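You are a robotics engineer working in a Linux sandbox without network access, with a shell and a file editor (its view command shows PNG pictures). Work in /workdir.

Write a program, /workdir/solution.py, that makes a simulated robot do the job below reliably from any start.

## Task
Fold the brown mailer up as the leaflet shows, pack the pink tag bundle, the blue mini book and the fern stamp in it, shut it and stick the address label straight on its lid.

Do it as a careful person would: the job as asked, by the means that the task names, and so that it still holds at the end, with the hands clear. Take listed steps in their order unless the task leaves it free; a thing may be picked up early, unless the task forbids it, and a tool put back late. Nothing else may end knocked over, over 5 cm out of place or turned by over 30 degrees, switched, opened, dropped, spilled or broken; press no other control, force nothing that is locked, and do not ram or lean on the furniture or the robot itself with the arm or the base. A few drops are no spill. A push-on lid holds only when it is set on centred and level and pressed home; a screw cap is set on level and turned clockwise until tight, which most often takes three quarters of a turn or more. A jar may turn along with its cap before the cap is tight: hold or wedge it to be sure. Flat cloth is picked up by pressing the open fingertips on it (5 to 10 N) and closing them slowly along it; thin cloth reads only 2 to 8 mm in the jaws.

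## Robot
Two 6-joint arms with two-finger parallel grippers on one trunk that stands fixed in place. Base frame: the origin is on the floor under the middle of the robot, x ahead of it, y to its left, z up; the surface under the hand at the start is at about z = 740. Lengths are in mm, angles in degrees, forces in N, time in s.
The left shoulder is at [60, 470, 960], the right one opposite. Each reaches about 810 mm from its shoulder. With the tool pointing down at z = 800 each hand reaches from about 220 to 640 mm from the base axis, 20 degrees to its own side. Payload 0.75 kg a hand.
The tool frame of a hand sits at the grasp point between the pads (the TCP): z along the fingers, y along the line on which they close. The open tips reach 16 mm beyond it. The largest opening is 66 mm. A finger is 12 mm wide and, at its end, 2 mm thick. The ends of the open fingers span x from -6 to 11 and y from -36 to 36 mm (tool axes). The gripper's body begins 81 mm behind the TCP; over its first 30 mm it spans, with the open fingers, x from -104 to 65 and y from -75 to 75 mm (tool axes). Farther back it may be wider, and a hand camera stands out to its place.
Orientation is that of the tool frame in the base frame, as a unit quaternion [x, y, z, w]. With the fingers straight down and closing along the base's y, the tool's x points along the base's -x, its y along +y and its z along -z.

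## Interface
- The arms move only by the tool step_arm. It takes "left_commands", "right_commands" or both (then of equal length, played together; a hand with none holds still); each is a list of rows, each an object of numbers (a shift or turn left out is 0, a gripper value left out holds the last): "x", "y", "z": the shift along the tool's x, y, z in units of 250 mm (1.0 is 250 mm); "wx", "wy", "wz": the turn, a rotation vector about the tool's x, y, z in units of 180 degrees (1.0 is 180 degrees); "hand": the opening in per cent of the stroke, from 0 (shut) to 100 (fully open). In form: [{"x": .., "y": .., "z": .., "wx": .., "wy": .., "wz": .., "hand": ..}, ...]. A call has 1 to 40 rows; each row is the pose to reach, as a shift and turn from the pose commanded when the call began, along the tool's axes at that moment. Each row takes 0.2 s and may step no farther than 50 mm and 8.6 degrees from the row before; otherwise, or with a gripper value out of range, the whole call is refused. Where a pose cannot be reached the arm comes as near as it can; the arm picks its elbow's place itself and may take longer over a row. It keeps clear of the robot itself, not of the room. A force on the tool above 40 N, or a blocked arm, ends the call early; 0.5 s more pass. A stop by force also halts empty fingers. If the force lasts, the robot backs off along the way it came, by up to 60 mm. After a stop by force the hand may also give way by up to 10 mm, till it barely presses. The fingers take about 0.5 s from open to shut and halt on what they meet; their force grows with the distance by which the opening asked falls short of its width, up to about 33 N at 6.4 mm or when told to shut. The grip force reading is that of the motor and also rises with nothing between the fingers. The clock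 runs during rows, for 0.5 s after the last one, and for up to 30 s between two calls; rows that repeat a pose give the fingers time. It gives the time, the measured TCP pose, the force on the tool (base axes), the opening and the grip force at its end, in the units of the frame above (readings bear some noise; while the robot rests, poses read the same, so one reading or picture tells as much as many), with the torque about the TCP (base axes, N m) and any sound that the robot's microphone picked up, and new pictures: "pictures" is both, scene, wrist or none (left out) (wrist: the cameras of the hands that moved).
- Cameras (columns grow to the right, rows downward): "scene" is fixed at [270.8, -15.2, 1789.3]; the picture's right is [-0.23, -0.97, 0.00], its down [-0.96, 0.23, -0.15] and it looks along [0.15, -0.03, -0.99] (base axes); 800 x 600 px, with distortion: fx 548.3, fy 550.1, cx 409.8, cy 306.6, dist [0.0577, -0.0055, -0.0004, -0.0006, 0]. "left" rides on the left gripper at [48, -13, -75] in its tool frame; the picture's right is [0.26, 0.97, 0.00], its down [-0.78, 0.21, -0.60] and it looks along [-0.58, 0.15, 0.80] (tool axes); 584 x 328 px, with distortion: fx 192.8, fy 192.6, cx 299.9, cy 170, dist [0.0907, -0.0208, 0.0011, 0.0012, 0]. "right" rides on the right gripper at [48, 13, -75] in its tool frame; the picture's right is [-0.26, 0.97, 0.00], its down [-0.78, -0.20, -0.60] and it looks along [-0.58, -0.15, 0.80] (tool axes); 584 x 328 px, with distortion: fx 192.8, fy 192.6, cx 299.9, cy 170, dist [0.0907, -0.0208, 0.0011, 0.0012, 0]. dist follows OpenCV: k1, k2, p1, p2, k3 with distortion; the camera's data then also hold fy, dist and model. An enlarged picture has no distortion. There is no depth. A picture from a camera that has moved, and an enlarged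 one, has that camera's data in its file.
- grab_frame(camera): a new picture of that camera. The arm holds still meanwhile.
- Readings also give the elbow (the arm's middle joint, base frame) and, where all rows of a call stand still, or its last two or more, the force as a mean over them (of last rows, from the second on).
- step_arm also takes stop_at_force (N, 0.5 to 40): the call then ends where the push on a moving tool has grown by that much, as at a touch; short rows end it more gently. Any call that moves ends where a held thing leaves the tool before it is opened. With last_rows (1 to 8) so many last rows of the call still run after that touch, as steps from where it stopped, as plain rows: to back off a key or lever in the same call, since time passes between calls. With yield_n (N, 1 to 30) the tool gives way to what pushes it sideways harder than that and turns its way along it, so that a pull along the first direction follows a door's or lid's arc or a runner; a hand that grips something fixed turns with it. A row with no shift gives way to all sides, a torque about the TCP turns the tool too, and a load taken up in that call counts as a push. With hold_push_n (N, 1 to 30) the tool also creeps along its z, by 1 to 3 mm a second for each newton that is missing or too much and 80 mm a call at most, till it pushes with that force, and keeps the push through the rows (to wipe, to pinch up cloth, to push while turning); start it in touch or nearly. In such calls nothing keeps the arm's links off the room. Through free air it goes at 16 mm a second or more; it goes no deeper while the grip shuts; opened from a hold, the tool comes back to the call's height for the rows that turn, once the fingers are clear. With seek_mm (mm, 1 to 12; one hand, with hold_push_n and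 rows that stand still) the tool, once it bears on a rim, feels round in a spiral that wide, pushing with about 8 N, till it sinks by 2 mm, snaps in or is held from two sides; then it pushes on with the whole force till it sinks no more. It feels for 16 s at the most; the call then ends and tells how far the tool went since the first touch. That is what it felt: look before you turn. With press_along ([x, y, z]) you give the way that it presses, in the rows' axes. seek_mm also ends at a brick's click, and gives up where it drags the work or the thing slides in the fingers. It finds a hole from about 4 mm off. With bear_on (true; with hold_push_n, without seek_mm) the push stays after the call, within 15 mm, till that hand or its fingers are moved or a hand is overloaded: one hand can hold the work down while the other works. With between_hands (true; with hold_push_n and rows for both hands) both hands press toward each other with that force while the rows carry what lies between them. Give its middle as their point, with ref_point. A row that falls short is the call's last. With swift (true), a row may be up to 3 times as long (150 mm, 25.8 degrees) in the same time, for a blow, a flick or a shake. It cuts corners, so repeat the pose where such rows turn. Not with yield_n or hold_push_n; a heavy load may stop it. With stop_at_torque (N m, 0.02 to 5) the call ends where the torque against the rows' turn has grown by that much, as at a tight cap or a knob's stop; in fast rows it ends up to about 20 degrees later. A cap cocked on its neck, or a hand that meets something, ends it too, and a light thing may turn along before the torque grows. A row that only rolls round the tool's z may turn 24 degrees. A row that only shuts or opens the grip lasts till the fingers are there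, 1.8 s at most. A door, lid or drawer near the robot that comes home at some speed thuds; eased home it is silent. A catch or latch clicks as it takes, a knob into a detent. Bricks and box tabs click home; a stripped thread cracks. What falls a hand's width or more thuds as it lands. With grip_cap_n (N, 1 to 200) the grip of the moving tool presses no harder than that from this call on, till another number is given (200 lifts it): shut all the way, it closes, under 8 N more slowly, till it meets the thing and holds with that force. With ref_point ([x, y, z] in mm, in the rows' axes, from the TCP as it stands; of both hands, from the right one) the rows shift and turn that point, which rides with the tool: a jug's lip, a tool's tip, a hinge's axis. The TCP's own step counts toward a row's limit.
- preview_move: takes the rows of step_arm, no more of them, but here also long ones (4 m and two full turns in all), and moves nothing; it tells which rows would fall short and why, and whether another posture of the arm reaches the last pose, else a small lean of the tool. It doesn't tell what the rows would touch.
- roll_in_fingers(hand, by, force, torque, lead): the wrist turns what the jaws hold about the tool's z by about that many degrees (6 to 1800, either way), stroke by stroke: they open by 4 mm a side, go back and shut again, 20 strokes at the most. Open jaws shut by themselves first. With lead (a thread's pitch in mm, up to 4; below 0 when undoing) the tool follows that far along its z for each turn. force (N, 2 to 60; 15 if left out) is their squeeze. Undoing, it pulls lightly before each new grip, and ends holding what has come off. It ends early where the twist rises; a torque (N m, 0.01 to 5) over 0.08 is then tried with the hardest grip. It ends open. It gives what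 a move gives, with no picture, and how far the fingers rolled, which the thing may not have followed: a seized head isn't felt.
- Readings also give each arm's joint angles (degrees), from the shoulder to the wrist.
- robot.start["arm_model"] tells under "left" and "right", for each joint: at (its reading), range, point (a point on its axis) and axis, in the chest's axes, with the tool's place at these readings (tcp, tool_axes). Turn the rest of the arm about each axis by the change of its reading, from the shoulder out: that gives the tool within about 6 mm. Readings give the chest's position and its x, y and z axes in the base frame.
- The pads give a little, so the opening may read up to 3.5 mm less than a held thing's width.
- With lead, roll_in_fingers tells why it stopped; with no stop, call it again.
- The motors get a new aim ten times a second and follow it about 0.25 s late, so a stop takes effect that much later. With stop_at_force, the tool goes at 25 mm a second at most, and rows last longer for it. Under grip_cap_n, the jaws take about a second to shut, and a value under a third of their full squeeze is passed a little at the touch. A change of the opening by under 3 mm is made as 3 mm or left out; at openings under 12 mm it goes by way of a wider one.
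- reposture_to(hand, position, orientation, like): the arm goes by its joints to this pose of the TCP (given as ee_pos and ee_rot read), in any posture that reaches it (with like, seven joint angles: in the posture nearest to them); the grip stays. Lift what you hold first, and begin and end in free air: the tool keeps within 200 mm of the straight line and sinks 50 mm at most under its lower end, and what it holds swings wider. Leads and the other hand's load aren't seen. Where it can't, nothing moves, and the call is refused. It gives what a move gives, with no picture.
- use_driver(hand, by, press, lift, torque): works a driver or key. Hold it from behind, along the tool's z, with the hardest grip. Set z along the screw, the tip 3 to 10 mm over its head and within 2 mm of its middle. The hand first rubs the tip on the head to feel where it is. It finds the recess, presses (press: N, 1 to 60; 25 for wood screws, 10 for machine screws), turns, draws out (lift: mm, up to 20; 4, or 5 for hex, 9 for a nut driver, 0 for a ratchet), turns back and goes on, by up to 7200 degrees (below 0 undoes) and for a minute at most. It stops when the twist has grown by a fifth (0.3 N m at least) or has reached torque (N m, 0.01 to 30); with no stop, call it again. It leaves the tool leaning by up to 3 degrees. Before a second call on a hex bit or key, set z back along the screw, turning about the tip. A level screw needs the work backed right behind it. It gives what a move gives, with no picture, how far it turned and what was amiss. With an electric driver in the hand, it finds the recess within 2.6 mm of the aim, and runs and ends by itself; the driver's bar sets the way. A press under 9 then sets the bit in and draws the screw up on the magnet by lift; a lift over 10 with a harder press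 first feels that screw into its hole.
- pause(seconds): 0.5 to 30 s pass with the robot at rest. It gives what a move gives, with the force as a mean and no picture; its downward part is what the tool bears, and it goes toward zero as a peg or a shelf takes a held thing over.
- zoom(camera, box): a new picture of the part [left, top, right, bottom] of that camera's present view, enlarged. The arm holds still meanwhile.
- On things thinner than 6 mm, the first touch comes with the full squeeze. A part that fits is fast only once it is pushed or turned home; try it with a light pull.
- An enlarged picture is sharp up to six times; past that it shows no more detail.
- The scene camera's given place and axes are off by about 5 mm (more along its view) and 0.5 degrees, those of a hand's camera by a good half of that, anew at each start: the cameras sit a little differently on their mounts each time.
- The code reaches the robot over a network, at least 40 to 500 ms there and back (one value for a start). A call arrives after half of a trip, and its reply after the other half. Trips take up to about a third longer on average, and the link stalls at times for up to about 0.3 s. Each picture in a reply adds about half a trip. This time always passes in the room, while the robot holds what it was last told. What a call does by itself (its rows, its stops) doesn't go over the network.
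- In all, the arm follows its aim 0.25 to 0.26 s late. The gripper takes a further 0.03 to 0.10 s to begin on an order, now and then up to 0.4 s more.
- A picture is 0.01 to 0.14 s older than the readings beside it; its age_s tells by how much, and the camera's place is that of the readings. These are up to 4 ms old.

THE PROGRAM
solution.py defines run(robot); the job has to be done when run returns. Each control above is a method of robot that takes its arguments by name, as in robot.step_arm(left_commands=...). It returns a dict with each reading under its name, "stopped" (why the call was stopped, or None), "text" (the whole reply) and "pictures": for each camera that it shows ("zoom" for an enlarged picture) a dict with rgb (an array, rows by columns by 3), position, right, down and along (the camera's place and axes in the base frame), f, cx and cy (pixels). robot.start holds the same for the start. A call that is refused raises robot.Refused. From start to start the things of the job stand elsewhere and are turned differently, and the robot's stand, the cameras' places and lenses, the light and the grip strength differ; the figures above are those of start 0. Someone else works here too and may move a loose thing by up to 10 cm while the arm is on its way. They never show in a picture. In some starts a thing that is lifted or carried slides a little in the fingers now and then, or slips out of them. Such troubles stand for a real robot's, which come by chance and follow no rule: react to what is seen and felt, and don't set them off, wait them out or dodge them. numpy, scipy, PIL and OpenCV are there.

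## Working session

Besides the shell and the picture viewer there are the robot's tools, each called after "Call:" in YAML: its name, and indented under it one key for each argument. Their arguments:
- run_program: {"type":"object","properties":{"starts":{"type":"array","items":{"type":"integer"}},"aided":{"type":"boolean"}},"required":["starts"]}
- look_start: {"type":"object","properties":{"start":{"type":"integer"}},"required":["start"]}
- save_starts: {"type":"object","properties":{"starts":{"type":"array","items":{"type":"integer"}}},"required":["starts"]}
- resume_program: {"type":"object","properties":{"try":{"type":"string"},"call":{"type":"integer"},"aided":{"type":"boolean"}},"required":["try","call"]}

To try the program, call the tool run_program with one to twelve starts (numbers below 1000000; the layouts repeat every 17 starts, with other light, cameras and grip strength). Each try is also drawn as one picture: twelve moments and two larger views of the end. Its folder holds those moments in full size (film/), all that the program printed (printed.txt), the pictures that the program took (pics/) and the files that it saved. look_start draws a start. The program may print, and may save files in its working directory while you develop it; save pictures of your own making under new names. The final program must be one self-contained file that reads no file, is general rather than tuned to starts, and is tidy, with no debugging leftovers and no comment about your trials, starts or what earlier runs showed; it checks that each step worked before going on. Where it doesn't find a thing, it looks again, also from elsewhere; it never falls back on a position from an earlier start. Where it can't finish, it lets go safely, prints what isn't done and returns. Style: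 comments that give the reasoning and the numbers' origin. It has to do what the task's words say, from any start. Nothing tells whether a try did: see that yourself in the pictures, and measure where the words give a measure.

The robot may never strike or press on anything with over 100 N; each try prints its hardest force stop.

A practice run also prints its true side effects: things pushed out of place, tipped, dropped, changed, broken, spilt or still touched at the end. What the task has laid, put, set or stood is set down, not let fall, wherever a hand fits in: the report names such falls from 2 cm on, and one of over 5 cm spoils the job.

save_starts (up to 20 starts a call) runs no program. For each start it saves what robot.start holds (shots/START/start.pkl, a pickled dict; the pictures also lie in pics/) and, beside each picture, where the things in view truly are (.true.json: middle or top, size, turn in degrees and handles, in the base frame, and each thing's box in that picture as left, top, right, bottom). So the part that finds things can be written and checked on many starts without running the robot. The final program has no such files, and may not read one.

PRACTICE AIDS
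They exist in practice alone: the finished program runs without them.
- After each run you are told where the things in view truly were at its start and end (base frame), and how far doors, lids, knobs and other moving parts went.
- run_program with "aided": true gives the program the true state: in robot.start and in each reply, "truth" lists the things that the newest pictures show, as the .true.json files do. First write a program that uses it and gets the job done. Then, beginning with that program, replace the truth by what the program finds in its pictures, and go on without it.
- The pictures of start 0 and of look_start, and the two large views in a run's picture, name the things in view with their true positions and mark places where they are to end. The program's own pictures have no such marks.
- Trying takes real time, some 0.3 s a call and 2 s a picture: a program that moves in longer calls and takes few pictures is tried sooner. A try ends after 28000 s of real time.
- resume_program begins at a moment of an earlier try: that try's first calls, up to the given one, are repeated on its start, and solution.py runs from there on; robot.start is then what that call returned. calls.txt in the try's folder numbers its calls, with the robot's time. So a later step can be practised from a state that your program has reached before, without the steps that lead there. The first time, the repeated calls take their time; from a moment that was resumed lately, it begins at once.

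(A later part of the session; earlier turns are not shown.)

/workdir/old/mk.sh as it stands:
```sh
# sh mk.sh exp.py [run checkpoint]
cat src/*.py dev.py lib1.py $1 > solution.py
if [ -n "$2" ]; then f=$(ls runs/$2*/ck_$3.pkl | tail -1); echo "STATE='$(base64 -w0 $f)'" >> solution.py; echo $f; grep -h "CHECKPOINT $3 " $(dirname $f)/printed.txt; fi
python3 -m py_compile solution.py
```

```bash
cd /workdir; ls; wc -l src/* dev.py; cat mk.sh; ls runs 2>/dev/null | tail -5
```

```text
__pycache__
dev.py
ed.py
g.py
k.py
lib1.py
mk.sh
mock.py
old
p.sh
pics
q.sh
runs
shots
solution.py
src
start0
t1.py
t2.py
t3.py
t4.py
t5.py
t6.py
t7.py
t8.py
util.py
view
x1.py
   54 src/a_base.py
  178 src/b_model.py
   63 src/c_view.py
  265 src/d_arm.py
  143 src/e_fit.py
   72 src/f_survey.py
  250 src/h_bench.py
  289 src/i_fold.py
  255 src/j_pack.py
  183 dev.py
 1752 total
# sh mk.sh [extra.py|-] [run call]
cat src/*.py dev.py > solution.py
if [ -n "$1" ] && [ "$1" != - ]; then cat $1 >> solution.py; fi
if [ -n "$2" ]; then f=$(ls runs/$2*/ck_$(printf %04d $3).pkl | tail -1); echo "STATE='$(base64 -w0 $f)'" >> solution.py; echo $f; fi
python3 -m py_compile solution.py
048_start9
049_start0
049_start11
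049_start4
049_start9
```

```bash
cd /workdir; cat src/a_base.py src/b_model.py src/c_view.py
```

```text
import re

import numpy as np
import cv2
from scipy.spatial.transform import Rotation as Rot

X, Y, Z = np.eye(3)
TABLE = 740.0           # height of the table top, from the task


def vec(*x):
    return np.array(x, float)


def unit(v):
    v = np.asarray(v, float)
    return v / np.linalg.norm(v)


def turn(rotvec):
    """Rotation matrix of a rotation vector in degrees."""
    return cv2.Rodrigues(np.radians(np.asarray(rotvec, float)))[0]


def turn_of(R):
    """Rotation vector of a matrix, in degrees."""
    return np.degrees(Rot.from_matrix(R).as_rotvec())


def axes(z, y):
    """Tool orientation with the fingers along z, closing as nearly as possible along y."""
    z = unit(z)
    y = unit(np.asarray(y, float) - z * np.dot(y, z))
    return np.column_stack([np.cross(y, z), y, z])


def cosd(a):
    return np.cos(np.radians(a))


def sind(a):
    return np.sin(np.radians(a))


def wrap(a, period=360.0):
    return (a + period / 2) % period - period / 2


def pointing(heading, tilt, roll=0.0):
    """Tool axes for fingers that point to this compass heading, tilt degrees below the level.

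    With no roll the jaws close on a level line and the camera hangs under the hand.
    """
    return turn(Z * heading) @ turn(Y * (tilt - 90)) @ np.diag([-1.0, 1, -1]) @ turn(Z * roll)


# ---------------------------------------------------------------- the mailer
# Mailer axes: u from the front wall to the back wall, v to the left, w up from the table;
# the origin is under the middle of the bottom. Measures are those of the flat blank, in mm.
CARD = 3.0


def mirrored(half):
    return half + [(u, -v) for u, v in reversed(half)]


def build_panels():
    """name: (parent, point on the crease, axis of folding, outline), parents first."""
    panels = {
        'bottom': (None, (0, 0), Z, mirrored([(-61.5, 93.3), (61.5, 93.3)])),
        'front': ('bottom', (-61.5, 0), Y, mirrored(
            [(-61.5, 90), (-134, 90), (-134, 11), (-127, 8), (-124, 2)])),
        'back': ('bottom', (61.5, 0), -Y, mirrored([(61.5, 90), (134.5, 90)])),
        'lid': ('back', (134.5, 0), -Y, mirrored([(134.5, 82), (255, 82)])),
        'flap': ('lid', (255, 0), -Y, mirrored(
            [(255, 77), (300, 77), (310, 74.3), (317.3, 67), (320, 57)])),
    }
    ear = [(65.3, 89.7), (65.5, 143), (69.5, 146.5), (116.6, 146.5), (130.1, 122.2), (133, 89.7)]
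    wing = [(137.3, 81.7), (139.5, 92), (143.7, 101.9), (156.4, 117.8), (171, 131.8),
            (187.9, 145.2), (224.9, 145.2), (246.4, 81.7)]
    for s, n in ((1, 'L'), (-1, 'R')):
        def side(points, su=1):
            return [(su * u, s * v) for u, v in points]
        panels['front ear ' + n] = ('front', (0, s * 89.7), s * X, side(ear, -1))
        panels['back ear ' + n] = ('back', (0, s * 89.7), s * X, side(ear))
        panels['wing ' + n] = ('lid', (0, s * 81.7), s * X, side(wing))
        panels['outer ' + n] = ('bottom', (0, s * 93.3), s * X, side(
            [(-62.7, 93.3), (-62.7, 166.5), (62.7, 166.5), (62.7, 93.3)]))
        panels['top ' + n] = ('outer ' + n, (0, s * 166.5), s * X, side(
            [(-59.3, 166.5), (-59.3, 173.1), (59.3, 173.1), (59.3, 166.5)]))
        panels['inner ' + n] = ('top ' + n, (0, s * 173.1), s * X, side(
            [(-59.3, 173.1), (-56.1, 243.4), (-44, 243.4), (-43, 246.4), (-23, 246.4), (-22, 243.4),
             (22, 243.4), (23, 246.4), (43, 246.4), (44, 243.4), (56.1, 243.4), (59.3, 173.1)]))
    return panels


PANELS = build_panels()
NAMES = list(PANELS)
SLOTS = [[(su * u, sv * v) for u, v in ((20, 84.4), (45.4, 84.4), (45.4, 89.2), (20, 89.2))]
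         for su in (1, -1) for sv in (1, -1)]


def flat_cell(u, v):
    """Row and column of a point of the blank in FLAT, whose cells are half a millimetre wide."""
    return (np.clip(np.rint(2 * (u + 150)), 0, 979).astype(int),
            np.clip(np.rint(2 * (v + 260)), 0, 1039).astype(int))


def build_flat():
    flat = np.full((980, 1040), -1, np.int16)
    shapes = [(i, p[3]) for i, p in enumerate(PANELS.values())] + [(-1, s) for s in SLOTS]
    for i, outline in shapes:
        row, col = flat_cell(*np.array(outline, float).T)
        cv2.fillPoly(flat, [np.column_stack([col, row]).astype(np.int32)], i)
    return flat


FLAT = build_flat()     # which panel each point of the blank belongs to


def build_rims(step=4.0):
    """Points along all cut edges and creases: panel, place, outward normal, whether cut."""
    rims = []
    shapes = [(i, p[3]) for i, p in enumerate(PANELS.values())] + [(0, s) for s in SLOTS]
    for i, outline in shapes:
        outline = np.array(outline, float)
        for a, b in zip(outline, np.roll(outline, -1, 0)):
            length = np.linalg.norm(b - a)
            count = int(length / step) if length > 7 else 0
            for k in range(count):
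                p = a + (b - a) * (k + 0.5) / count
                n = vec(a[1] - b[1], b[0] - a[0]) / length
                if FLAT[flat_cell(*(p - 1.2 * n))] != i:
                    n = -n
                beyond = FLAT[flat_cell(*(p + 1.2 * n))]
                if beyond != i:
                    rims.append((i, *p, *n, beyond < 0))
    rims = np.array(rims)
    zero = np.zeros(len(rims))
    return (rims[:, 0].astype(int), np.column_stack([rims[:, 1:3], zero + CARD / 2]),
            np.column_stack([rims[:, 3:5], zero]), rims[:, 5] > 0)


RIM_PANEL, RIM_POINT, RIM_NORMAL, RIM_CUT = build_rims()


class Mailer:
    """Where the mailer lies and how far each crease is folded, in degrees."""

    def __init__(self, x, y, yaw, folds=None):
        self.x, self.y, self.yaw = x, y, yaw
        self.folds = {name: 0.0 for name in NAMES}
        self.folds.update(folds or {})

    def copy(self, folds=None):
        return Mailer(self.x, self.y, self.yaw, {**self.folds, **(folds or {})})

    @property
    def R(self):
        return turn(Z * self.yaw)

    def at(self, u, v, w):
        return vec(self.x, self.y, TABLE) + self.R @ vec(u, v, w)

    def local(self, p):
        return (p - vec(self.x, self.y, TABLE)) @ self.R

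    def apart(self, other):
        """How far the farthest corner of the bottom, 112 mm from its middle, is from the other's."""
        return np.hypot(self.x - other.x, self.y - other.y) + 112 * np.radians(abs(self.yaw - other.yaw))

    def frames(self):
        """Per panel, the turn and shift that take its points from the flat blank to the room."""
        frames = {}
        for name, (parent, crease, axis, _) in PANELS.items():
            if parent is None:
                frames[name] = (self.R, vec(self.x, self.y, TABLE))
            else:
                R, t = frames[parent]
                Q, c = turn(axis * self.folds[name]), vec(*crease, CARD / 2)
                frames[name] = (R @ Q, t + R @ (c - Q @ c))
        return (np.array([f[0] for f in frames.values()]), np.array([f[1] for f in frames.values()]))

    def point(self, name, u, v, w=CARD / 2):
        """Where a point of the flat blank now is."""
        Rs, ts = self.frames()
        i = NAMES.index(name)
        return Rs[i] @ vec(u, v, w) + ts[i]

    def outline(self):
        """Points along all edges and creases."""
        Rs, ts = self.frames()
        return np.einsum('nij,nj->ni', Rs[RIM_PANEL], RIM_POINT) + ts[RIM_PANEL]

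    def hits(self, eye, targets):
        """First panel on each line from eye through a target, and how far along (1: the target)."""
        first, nearest = np.full(len(targets), -1), np.full(len(targets), np.inf)
        for i, (R, t) in enumerate(zip(*self.frames())):
            start, along = (eye - t) @ R, (targets - eye) @ R
            face = CARD if start[2] > CARD / 2 else 0.0
            s = (face - start[2]) / np.where(np.abs(along[:, 2]) < 1e-9, 1e-9, along[:, 2])
            p = start + s[:, None] * along
            hit = (FLAT[flat_cell(p[:, 0], p[:, 1])] == i) & (s > 0) & (s < nearest)
            first[hit], nearest[hit] = i, s[hit]
        return first, nearest


# ---------------------------------------------------------------- the other things
# Length, width and height, largest first: the order in which they stack.
ITEMS = {'pink tag bundle': (95, 50, 16), 'blue mini book': (76, 54, 16), 'fern stamp': (60, 40, 17)}
LABEL_SIZE, FEEDER_SIZE, FEEDER_TOP = (90, 60, 0), (112, 118, 75), TABLE + 75
LABEL_PLACE = -20       # the leaflet shows the label this far to the right of the lid's middle
HOME = (366, -20, 0)    # where both hands can work all round the built box


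class Thing:
    """A block: its middle, the heading of its long side, and its size."""

    def __init__(self, centre, yaw, size):
        self.centre, self.yaw, self.size = np.array(centre, float), yaw, np.array(size, float)

    def at(self, u, v, w=0):
        return self.centre + turn(Z * self.yaw) @ vec(u, v, w)

    def corners(self, margin=0):
        return np.array([self.at(*(self.size / 2 + margin) * (u, v, w))
                         for u in (1, -1) for v in (1, -1) for w in (1, -1)])

    def gap(self, points):
        """How near these points come to the thing, as seen from above."""
        beyond = np.abs((points - self.centre) @ turn(Z * self.yaw))[:, :2] - self.size[:2] / 2
        return np.where(beyond.max(1) > 0, np.hypot(*np.maximum(beyond, 0).T), beyond.max(1)).min()


# ---------------------------------------------------------------- pictures
class View:
    """A picture with its camera."""

    def __init__(self, picture):
        self.rgb = picture['rgb']
        self.eye = np.array(picture['position'], float)
        R = np.column_stack([picture['right'], picture['down'], picture['along']]).astype(float)
        self.R = Rot.from_matrix(R).as_matrix()
        self.f = vec(picture['f'], picture.get('fy', picture['f']))
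        self.c = vec(picture['cx'], picture['cy'])
        dist = picture.get('dist')
        self.dist = np.zeros(5) if dist is None else np.array(dist, float)

    def moved(self, R, shift, about):
        """The same picture with its camera turned about a point and shifted."""
        other = object.__new__(View)
        other.__dict__.update(self.__dict__)
        other.R, other.eye = R @ self.R, about + R @ (self.eye - about) + shift
        return other

    def pixel(self, points):
        p = (np.asarray(points, float) - self.eye) @ self.R
        depth = np.maximum(p[..., 2], 1.0)
        # Far outside the picture the lens polynomial would fold points back into it.
        x, y = np.clip(p[..., 0] / depth, -2.2, 2.2), np.clip(p[..., 1] / depth, -2.2, 2.2)
        k1, k2, p1, p2, k3 = self.dist
        r2 = np.minimum(x * x + y * y, 3.2)
        g = 1 + r2 * (k1 + r2 * (k2 + r2 * k3))
        return self.c + self.f * np.stack([x * g + 2 * p1 * x * y + p2 * (r2 + 2 * x * x),
                                           y * g + 2 * p2 * x * y + p1 * (r2 + 2 * y * y)], -1)

    def rays(self, pixels):
        ideal = ((np.asarray(pixels, float) - self.c) / self.f).reshape(-1, 1, 2)
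        xy = cv2.undistortPoints(ideal, np.eye(3), self.dist).reshape(-1, 2)
        return np.column_stack([xy, np.ones(len(xy))]) @ self.R.T

    def on_level(self, pixels, z):
        rays = self.rays(pixels)
        return self.eye + rays * ((z - self.eye[2]) / rays[:, 2])[:, None]

    def inside(self, pixels, margin=2):
        h, w = self.rgb.shape[:2]
        return ((pixels[..., 0] > margin) & (pixels[..., 0] < w - 1 - margin)
                & (pixels[..., 1] > margin) & (pixels[..., 1] < h - 1 - margin))

    def sample(self, pixels, image=None):
        """Colours at a table (rows, columns, 2) of pixels; black outside the picture."""
        return cv2.remap(self.rgb if image is None else image, pixels.astype(np.float32), None,
                         cv2.INTER_LINEAR)

    def plan(self, xs, ys, z):
        """The picture laid on the level z: one row for each of xs, one column for each of ys."""
        grid = np.stack([*np.meshgrid(xs, ys, indexing='ij'), np.full((len(xs), len(ys)), z)], -1)
        return self.sample(self.pixel(grid))


def tints(rgb):
    """Log brightness, log red over green and log green over blue: shade changes only the first."""
    log = np.log(rgb.astype(np.float32) + 6)
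    return np.stack([log.mean(-1), log[..., 0] - log[..., 1], log[..., 1] - log[..., 2]], -1)
```

```bash
cd /workdir; cat src/d_arm.py src/h_bench.py
```

```text
# ---------------------------------------------------------------- arms
JOINTS = [0, 1, 3, 4, 5, 6]     # of the seven readings, the third is not a joint
TIP = vec(2, 0, 16)             # middle of the shut fingertips, in tool axes
JAW = 0.33                      # how far each fingertip is from that middle, for one per cent of opening
FREE = np.zeros(3)              # no push
STIFFNESS = vec(0.9, 4.6, 4.0, 0.3, 1.2, 0.2)       # of the joints, N m for each degree


class Failed(Exception):
    """A step did not work."""


class Arm:
    """Kinematics of one arm. Joint angles are as the motors read them; poses are true ones."""

    def __init__(self, side, start):
        model = start['arm_model'][side]
        chest = vec(*start['chest position'])
        self.side, self.sign = side, 1 if side == 'left' else -1
        self.home = np.array(model['at'])[JOINTS]
        self.range = np.array(model['range'])[JOINTS]
        self.points = np.array(model['point'])[JOINTS] + chest
        self.axes = np.array([unit(a) for a in np.array(model['axis'])[JOINTS]])
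        self.tool = (vec(*model['tcp']) + chest, Rot.from_matrix(np.array(model['tool_axes']).T).as_matrix())
        self.offsets = np.zeros(6)      # true joint angles less their readings
        self.mount = np.zeros(6)        # turn and shift of the camera on its mount
        self.q = self.home.copy()       # last reading
        self.aim = self.home.copy()     # where the joints are meant to be
        self.told = self.tool           # the pose last commanded
        self.way = np.zeros(6)          # which way each joint last turned
        self.trim = np.zeros(6)         # what the model of the lag misses
        self.opening = 100.0
        self.push = FREE                # the force that the fingertips are to exert
        self.carrying = False

    def chain(self, q):
        """Joint axes, points on them and the tool pose for these angles."""
        R, t, joint_axes, points = np.eye(3), np.zeros(3), [], []
        for axis, point, angle in zip(self.axes, self.points, q - self.home):
            joint_axes.append(R @ axis)
            points.append(R @ point + t)
            Q = turn(axis * angle)
            t = t + R @ (point - Q @ point)
            R = R @ Q
        return np.array(joint_axes), np.array(points), R @ self.tool[0] + t, R @ self.tool[1]

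    def pose(self, q=None):
        """True place of the fingertips' middle and the tool's axes."""
        _, _, p, R = self.chain((self.q if q is None else q) + self.offsets)
        return p + R @ TIP, R

    def miss(self):
        """From where the fingertips are meant to be to where they are."""
        return self.pose()[0] - self.pose(self.aim)[0]

    def solve(self, tip, R, q):
        """Joint angles near q for this pose, or None if it is out of reach."""
        q = q + self.offsets
        for _ in range(40):
            joint_axes, points, p, now = self.chain(q)
            p = p + now @ TIP
            miss = np.r_[tip - p, 200 * np.radians(turn_of(R @ now.T))]
            if np.abs(miss).max() < 0.02:
                return q - self.offsets
            J = np.vstack([np.cross(joint_axes, p - points).T, 200 * joint_axes.T])
            step = np.degrees(np.linalg.solve(J.T @ J + 4 * np.eye(6), J.T @ miss))
            q = q + step * min(1, 20 / np.abs(step).max())
        return None

    def postures(self, tip, R):
        """All elbow-up joint angles within the joints' ranges that give this pose."""
        wrist = tip - 216 * R[:, 2] - self.points[1]
        heading = np.degrees(np.arctan2(wrist[1], wrist[0])) * self.axes[0][2]
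        found = []
        for roll in (0, 90, 180, -90):
            q = self.solve(tip, R, vec(heading, 25, 90, roll, 50, 0))
            if q is not None:
                q = wrap(q)
                for c in (q, wrap(q * vec(1, 1, 1, 1, -1, 1) + vec(0, 0, 0, 180, 0, 180))):
                    c = self.solve(tip, R, c)
                    if c is not None and self.margin(c) > 0:
                        found.append(c)
                break
        return found

    def room(self, q, poses):
        """The least margin on the way from q through these poses; below zero if one is out of reach.

        A wrist that is nearly straight counts as a small margin, since its joints spin there.
        """
        least = self.margin(q)
        for tip, R, *_ in poses:
            start, now = self.pose(q)
            for part in (0.25, 0.5, 0.75, 1):
                q = self.solve(start + (tip - start) * part, turn(turn_of(R @ now.T) * part) @ now, q)
                if q is None:
                    return -99
                least = min(least, self.margin(q), abs(q[4]) / 2)
        return least

    def posture_for(self, poses):
        """A rating, and the posture at the first pose that leaves the most room for the others."""
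        return max(((min(self.room(q, poses[1:]), 15) - abs(q[3]) / 100 + (q[4] > 0), q)
                    for q in self.postures(*poses[0][:2])), key=lambda option: option[0], default=(-99, None))

    def choose(self, choices, poses):
        """The first of the choices whose poses leave some room, else the one that leaves the most."""
        return max(choices, key=lambda choice: min(self.posture_for(poses(choice))[0], 6))

    def margin(self, q):
        """Degrees left to the nearest end of a joint's range; the elbow locks straight near 11."""
        return min((q - self.range[:, 0]).min(), (self.range[:, 1] - q).min(), q[2] - 20)

    def lag(self, q):
        """How far each joint sags under the arm's weight, and how far friction holds it back.

        The links weigh about 0.8, 0.9 and 0.85 kg; the joints give 0.15 degrees for each N m.
        """
        joint_axes, points, p, R = self.chain(q)
        torque = np.zeros(6)
        for kg, centre, joints in ((0.8, 0.45 * points[1] + 0.55 * points[2], 2),
                                   (0.9, (points[2] + points[4]) / 2, 3),
                                   (0.85, p + R @ vec(8, 0, -120), 6)):
            moments = np.cross(centre - points[:joints], -0.00981 * kg * Z)
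            torque[:joints] += np.sum(moments * joint_axes[:joints], 1)
        return 0.15 * torque, vec(0.3, 0.24, 0.25, 0.25, 0.17, 0.35) + 0.07 * np.abs(torque)

    def order(self, q):
        """The pose to command so that the joints come to rest at q, exerting self.push."""
        change = q - self.aim
        # Below 0.04 degrees a joint is not worth dragging through its band of friction.
        self.way = np.where(np.abs(change) > 0.04, np.sign(change), self.way)
        self.aim = q
        sag, band = self.lag(q)
        joint_axes, points, p, R = self.chain(q)
        strain = np.cross(joint_axes, p + R @ TIP - points) @ self.push / 1000 / STIFFNESS
        return self.chain(q - sag + self.way * band + strain + self.trim)[2:]

    def halted(self):
        """A stop makes the pose of that moment the commanded one, and the arm then sags from it."""
        sag, band = self.lag(self.q)
        self.told = self.chain(self.q - sag + np.clip(sag, -band, band))[2:]
        self.aim, self.way, self.push = self.q, np.sign(sag), FREE


class Robot:
    """Both arms, moved by waypoints (fingertip place, tool axes, opening in per cent, push)."""

    def __init__(self, link):
        self.link = link
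        self.left, self.right = self.arms = [Arm(side, link.start) for side in ('left', 'right')]
        self.clicks = 0
        self.note(link.start)

    def note(self, reply):
        self.reply = reply
        self.clicks += sum(line.count('click') for line in reply['text'].split('\n') if line.startswith('heard'))
        for arm in self.arms:
            arm.q = np.array(reply[arm.side + '_joint angles'])[JOINTS]
            arm.width = reply[arm.side + '_gripper_width']
            arm.force = vec(*reply[arm.side + '_contact_force'])
        return reply

    def wait(self, seconds):
        self.note(self.link.pause(seconds=seconds))

    def plan(self, paths, step, partly):
        """Joint angles and opening for each row, the hands passing their waypoints together."""
        state = {arm: (*arm.pose(arm.aim), arm.opening, arm.push) for arm in paths}
        rows = {arm: [] for arm in paths}
        q = {arm: arm.aim for arm in paths}
        for i in range(max(len(path) for path in paths.values())):
            goal = {}
            for arm, path in paths.items():
                given = list(path[i]) if i < len(path) else []
                goal[arm] = [old if new is None else new for old, new in zip(state[arm], given + [None] * 4)]
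            turns = {arm: turn_of(goal[arm][1] @ state[arm][1].T) for arm in paths}
            # Room is left below a row's limits of 50 mm and 8.6 degrees for the lag's sake.
            count = max(int(np.ceil(max(np.linalg.norm(goal[arm][0] - state[arm][0]) / step,
                                        np.linalg.norm(goal[arm][3] - state[arm][3]) / 3,
                                        np.linalg.norm(turns[arm]) / 5, 1) - 1e-6)) for arm in paths)
            for arm in paths:
                tip, R, _, push = state[arm]
                for part in np.arange(1, count + 1) / count:
                    q[arm] = arm.solve(tip + (goal[arm][0] - tip) * part, turn(turns[arm] * part) @ R, q[arm])
                    if q[arm] is None or arm.margin(q[arm]) < 0:
                        if partly:
                            return rows
                        raise Failed('the %s hand cannot reach %s' % (arm.side, np.round(goal[arm][0])))
                    rows[arm].append((q[arm], goal[arm][2], push + (goal[arm][3] - push) * part))
            state = goal
        return rows

    def move(self, paths, step=25, partly=False, **options):
        """Play the waypoints of one hand or both, at most step mm a row; partly: as far as one hand can reach."""
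        rows = self.plan(paths, step, partly)
        first, count = 0, len(next(iter(rows.values())))
        while first < count:
            commands = {}
            for arm in rows:
                p0, R0 = arm.told
                commands[arm.side + '_commands'] = lines = []
                for q, arm.opening, arm.push in rows[arm][first:first + 40]:
                    arm.told = p, R = arm.order(q)
                    numbers = np.r_[R0.T @ (p - p0) / 250, turn_of(R0.T @ R) / 180, arm.opening]
                    lines.append(dict(zip(('x', 'y', 'z', 'wx', 'wy', 'wz', 'hand'), map(float, numbers))))
            stopped = self.note(self.link.step_arm(**commands, **options))['stopped']
            if not stopped:
                first += 40
                continue
            for arm in rows:
                arm.halted()
            # Card that brushes both fingers counts as held; losing it is no reason to stop.
            row = re.search(r'row (\d+).*left the tool', stopped)
            if not row or any(arm.carrying for arm in rows):
                raise Failed(stopped)
            first += max(int(row.group(1)) - 1, 0)

    def swing(self, arm, tip, R, later=()):
        """Go by the joints, through free air, into a posture that leaves room for the later poses."""
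        rating, q = arm.posture_for([(tip, R), *later])
        if rating < -2:
            raise Failed('the %s hand cannot reach its work' % arm.side)
        self.repose(arm, q)

    def repose(self, arm, q, splits=3):
        """Go to these joint angles; where the robot finds no way, go by way of their half."""
        start = arm.q
        arm.aim, arm.trim, arm.push = start, np.zeros(6), FREE
        p, R = arm.order(q)
        try:
            self.note(self.link.reposture_to(hand=arm.side, position=p.tolist(), like=np.insert(q, 2, 0).tolist(),
                                             orientation=Rot.from_matrix(R).as_quat().tolist()))
            arm.told = p, R
        except self.link.Refused as refusal:
            arm.aim = start
            if not splits:
                raise Failed(str(refusal))
            self.repose(arm, (start + q) / 2, splits - 1)
            self.repose(arm, q, splits - 1)

    def settle(self, *arms, within=1.0):
        """Trim the command until the fingertips are where they are meant to be; gives what is left.

        A hand that does not come nearer is touching something, and its trim is taken back.
        """
        before = {arm: (np.inf, arm.trim) for arm in arms}
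        for _ in range(3):
            paths = {}
            for arm, (last, trim) in list(before.items()):
                off = np.linalg.norm(arm.miss())
                if off > 0.8 * last and off > 3:
                    arm.trim, paths[arm] = trim, [()]
                    del before[arm]
                elif off > within:
                    before[arm], paths[arm] = (off, arm.trim), [arm.pose(arm.aim)]
                    # A joint that was dragged to the end of its band shows what the model misses.
                    lag = np.where((arm.aim - arm.q) * arm.way > 0, arm.aim - arm.q, 0)
                    arm.trim, arm.aim = arm.trim + lag * min(1, 6 / off), arm.q
            if not paths:
                break
            self.move(paths)
        return max(np.linalg.norm(arm.miss()) for arm in arms)


# ---------------------------------------------------------------- moves that all steps share
def lower_jaw(point, R):
    """Where the middle of the open fingertips is when the lower one of them is at this point."""
    return point + R[:, 1] * np.sign(R[2, 1]) * 100 * JAW


def resistance(angle, length):
    """Moment in N mm with which a crease of this length resists its first folding."""
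    return (0.45 * angle + 7) * length / 120


def overbend(rest):
    """How far to bend a crease, for some seconds, so that it springs back to this angle."""
    return rest / 0.64 + 8.3


class Bench(Robot):
    """The robot together with what it knows of the things before it.

    Places are given in mailer axes as for the left hand, and are mirrored for the right one.
    """

    def __init__(self, link):
        super().__init__(link)
        self.cameras = {arm: Shot(link.start['pictures'][arm.side if arm else 'scene'], arm)
                        for arm in (None, *self.arms)}
        self.mailer, self.scene_error, self.things = None, np.zeros(6), {}
        self.locked, self.packed, self.stuck = set(), [], False
        # A hand is 'away', 'watching', 'working', or holds the mailer in the way that is named here.
        self.duty = {arm: 'away' for arm in self.arms}

    def other(self, arm):
        return self.right if arm is self.left else self.left

    def at(self, arm, u, v, w):
        return self.mailer.at(u, arm.sign * v, w)

    def along(self, arm, u, v, w):
        return self.mailer.R @ vec(u, arm.sign * v, w)

    def aim(self, arm, heading, tilt, roll=0):
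        return self.mailer.R @ pointing(arm.sign * heading, tilt, arm.sign * roll)

    def panel(self, name, folds):
        """Turn and shift of a panel if these creases were folded so."""
        Rs, ts = self.mailer.copy(folds).frames()
        return Rs[NAMES.index(name)], ts[NAMES.index(name)]

    def aside(self, arm):
        """Free air beside the mailer, where the hand may swing round without sweeping over anything."""
        return vec(320, arm.sign * max(270, 290 + arm.sign * self.mailer.y), TABLE + 235)

    def enter(self, arm, poses, opening):
        """Make ready beside the mailer for work that passes through these poses."""
        self.release(arm)
        self.swing(arm, self.aside(arm), poses[0][1], poses)
        arm.opening, self.duty[arm] = opening, 'working'

    def leave(self, arm, *via):
        self.move({arm: [(arm.pose()[0], None, None, FREE), *[(p,) for p in via], (self.aside(arm),)]}, partly=True)
        self.duty[arm] = 'away'

    def grip(self, arm, force):
        """Shut the jaws; under a cap on their force this takes about a second."""
        self.move({arm: [(None, None, 0)] + [()] * 4}, grip_cap_n=force)

    def ungrip(self, arm, opening):
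        """Open the jaws, in a call of its own so that they are clear before the hand moves."""
        self.move({arm: [(None, None, opening, FREE), (), ()]}, grip_cap_n=200)

    def release(self, *arms):
        """Take these hands off the mailer if they are holding it."""
        for arm in arms:
            if self.duty[arm] in ('away', 'watching', 'working'):
                continue
            if self.duty[arm] in ('front wall', 'side wall'):
                self.move({arm: [(arm.pose()[0], None, None, FREE), ()]})
                self.ungrip(arm, 45)
            out = self.along(arm, 0, 30, 55) if self.duty[arm] == 'wall top' else 100 * Z
            self.leave(arm, arm.pose()[0] + out)

    def let_go(self):
        """After a mishap: open the working hands, draw them back along their fingers, and clear the table."""
        for arm in sorted(self.arms, key=lambda arm: self.duty[arm] != 'working'):
            if self.duty[arm] == 'working':
                arm.carrying = False
                tip, R = arm.pose()
                self.move({arm: [(tip, R, None, FREE)]})
                self.ungrip(arm, min(100, arm.width / (2 * JAW) + 30))
                back = tip - 60 * R[:, 2] * (tip[2] < TABLE + 200)
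                self.leave(arm, back, back + max(0, TABLE + 150 - back[2]) * Z)
            self.release(arm)

    def until(self, done, step, tries=4):
        """Repeat a step, which begins from whatever the cameras last showed, until its work is done."""
        trouble = 'no progress'
        for _ in range(tries):
            if done():
                return
            try:
                step()
            except Failed as failure:
                trouble = failure
                print('%s; letting go and looking again' % failure)
                self.let_go()
                if self.mailer:
                    self.look(self.mailer.folds)
        if not done():
            raise Failed(trouble)

    # ------------------------------------------------------------ looking
    def watch(self, arm):
        """Turn the hand's camera toward the mailer, with the fingers out of the way below it."""
        if self.duty[arm] == 'away':
            self.swing(arm, self.aside(arm), pointing(-78 * arm.sign, 16, 180))
            self.move({arm: [(None, None, 100)]})
            self.duty[arm] = 'watching'

    def shots(self, points):
        """Enlarged pictures of these points, from the scene camera and from the hands that are free."""
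        for arm in self.arms:
            self.watch(arm)
        return [close_up(self, arm, points) for arm in (None, *self.arms) if not arm or self.duty[arm] == 'watching']

    def look(self, expected=None):
        """Measure the mailer anew. The creases that are named have moved, probably to these angles."""
        self.mailer = track(self, self.mailer.copy(expected), list(expected or ()))

    def moved(self):
        """Look, and give up the step if the mailer is no longer where the hands took it to be."""
        before = self.mailer
        self.look()
        if self.mailer.apart(before) > 20:
            raise Failed('the mailer has moved')

    # ------------------------------------------------------------ holding
    def press(self, spots, force):
        """Set the shut fingertips of one hand or both down on the card: {arm: (point, tool axes)}."""
        # A leaning fingertip touches with its corner, 6 mm from its middle.
        low = {arm: point + 6 * abs(R[2, 0]) * Z for arm, (point, R) in spots.items()}
        for arm, (point, R) in spots.items():
            self.enter(arm, [(point + 100 * Z, R), (point, R)], 0)
        self.move({arm: [(p + 100 * Z,), (p + 8 * Z,)] for arm, p in low.items()})
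        self.settle(*spots)
        self.move({arm: [(p - Z,), (None, None, None, -force * Z)] for arm, p in low.items()}, step=4)

    def spot(self, arm, place, attitude=None, goal=None):
        """A point on the flat card and the tool's axes; by default the hand leans toward its shoulder."""
        point = self.at(arm, *place, CARD)
        if attitude:
            return point, self.aim(arm, *attitude)
        end = (goal or self.mailer).at(place[0], arm.sign * place[1], CARD)
        reach = point - arm.points[1]
        choices = [pointing(np.degrees(np.arctan2(reach[1], reach[0])), tilt) for tilt in (62, 70, 78, 86, 54)]
        return point, arm.choose(choices, lambda R: [(p, R) for p in (point + 100 * Z, point, end, end + 100 * Z)])

    def hold(self, arm, place, attitude=None, force=14):
        """Pin the card to the mat with one fingertip."""
        if self.duty[arm] != (place, force):
            self.press({arm: self.spot(arm, place, attitude)}, force)
            self.duty[arm] = (place, force)
            self.moved()

    def carry(self, arm, goal):
        """Slide the box, one of whose walls is between the jaws, to the goal."""
        tip, R = arm.pose()
        self.move({arm: [(tip, R, 0, -2 * Z), (), ()]}, grip_cap_n=25)
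        self.move({arm: [(goal.at(*self.mailer.local(tip)), goal.R @ self.mailer.R.T @ R), (), ()]}, step=8)
        self.mailer = goal.copy(self.mailer.folds)

    def clamp(self, arm, goal=None):
        """Pinch the front wall and bear down on it, which keeps the box from sliding and from turning."""
        if self.duty[arm] == 'front wall' and not goal:
            return
        tip, R = self.at(arm, -61.5, 36, 54), self.aim(arm, -90, 55, 180)
        self.enter(arm, [(tip + 70 * Z, R), (tip, R)], 50)
        self.move({arm: [(tip + 70 * Z,), (tip,)]})
        self.settle(arm)
        self.grip(arm, 25)
        if not 0.8 < arm.width < 7:
            raise Failed('the front wall is not between the jaws')
        if goal:
            self.carry(arm, goal)
        self.move({arm: [(None, None, None, -10 * Z), ()]})
        self.duty[arm] = 'front wall'
        self.moved()

    def steady(self, arm):
        """Bear down on the top of a side wall, the one place that the closing lid leaves free."""
        if self.duty[arm] == 'wall top':
            return
        tip, R = self.at(arm, -22, 91, 77), self.aim(arm, -90, 58, 180)
        self.enter(arm, [(tip, R)], 60)
        self.move({arm: [(self.at(arm, -22, 125, 130),), (tip + 8 * Z,)]})
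        self.settle(arm)
        self.move({arm: [(tip,), (None, None, None, -10 * Z), ()]}, step=4)
        self.duty[arm] = 'wall top'
        self.moved()

    # ------------------------------------------------------------ placing
    def best_place(self, x, y, yaw, panels, low=(), high=()):
        """A place near (x, y) where these panels lie clear of the other things.

        The hands need the rectangles low (u from, to, v from, to) free of all things, and high
        free of the feeder. Nudging a thing that is to be packed matters less than nudging the feeder.
        """
        def filled(rectangles):
            return [(u, v, 0) for u0, u1, v0, v1 in rectangles
                    for u in np.linspace(u0, u1, 6) for v in np.linspace(v0, v1, 9)]
        card = list(RIM_POINT[np.isin(RIM_PANEL, [NAMES.index(name) for name in panels])])
        card += [point * (0.5, 0.85, 1) for point in card[::3]]
        points = {False: np.array(card + filled(low)), True: np.array(card + filled(low) + filled(high))}

        def cost(place):
            total = abs(place.y - y) + 2 * abs(place.x - x)
            for name, thing in self.things.items():
                tall = name not in ITEMS
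                gap = thing.gap(points[tall] @ place.R.T + place.at(0, 0, 0))
                total += (40 if tall else 10) * max(0, 18 - gap)
            return total
        return min((Mailer(x + dx, y + dy, yaw) for dx in (-10, 0, 10) for dy in range(-120, 121, 4)), key=cost)

    def slide(self, goal, within):
        """Slide the blank to the goal under two fingertips, which grip card better than card grips the mat."""
        def once():
            start = self.mailer
            # The back ears are far from the robot's platform; once they are up, the side strips serve.
            spot = ((98, 116), None) if start.folds['back'] < 10 else ((0, 135), (-90, 60))
            self.press({arm: self.spot(arm, *spot, goal) for arm in self.arms}, 4)
            paths, ends = {}, {}
            for arm in self.arms:
                place = (*start.local(arm.pose()[0])[:2], arm.pose(arm.aim)[0][2] - TABLE)
                way = [Mailer(start.x + t * (goal.x - start.x), start.y + t * (goal.y - start.y),
                              start.yaw + t * (goal.yaw - start.yaw)).at(*place) for t in (0.02, 0.25, 0.5, 0.75, 1)]
                paths[arm] = [(p, None, None, 2 * unit(way[-1] - way[0]) - 4 * Z) for p in way] + [()]
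                ends[arm] = way[-1]
            self.move(paths, step=6)
            for _ in range(3):
                short = {arm: (ends[arm] - arm.pose()[0]) * vec(1, 1, 0) for arm in self.arms}
                if max(map(np.linalg.norm, short.values())) < 3:
                    break
                self.move({arm: [(arm.pose(arm.aim)[0] + short[arm],), ()] for arm in self.arms}, step=4)
            self.mailer = goal.copy(start.folds)
            self.move({arm: [(arm.pose()[0], None, None, FREE), (arm.pose()[0] + 100 * Z,), (self.aside(arm),)]
                       for arm in self.arms})
            self.duty = {arm: 'away' for arm in self.arms}
            self.look()
        self.until(lambda: self.mailer.apart(goal) < within, once, 5)
```

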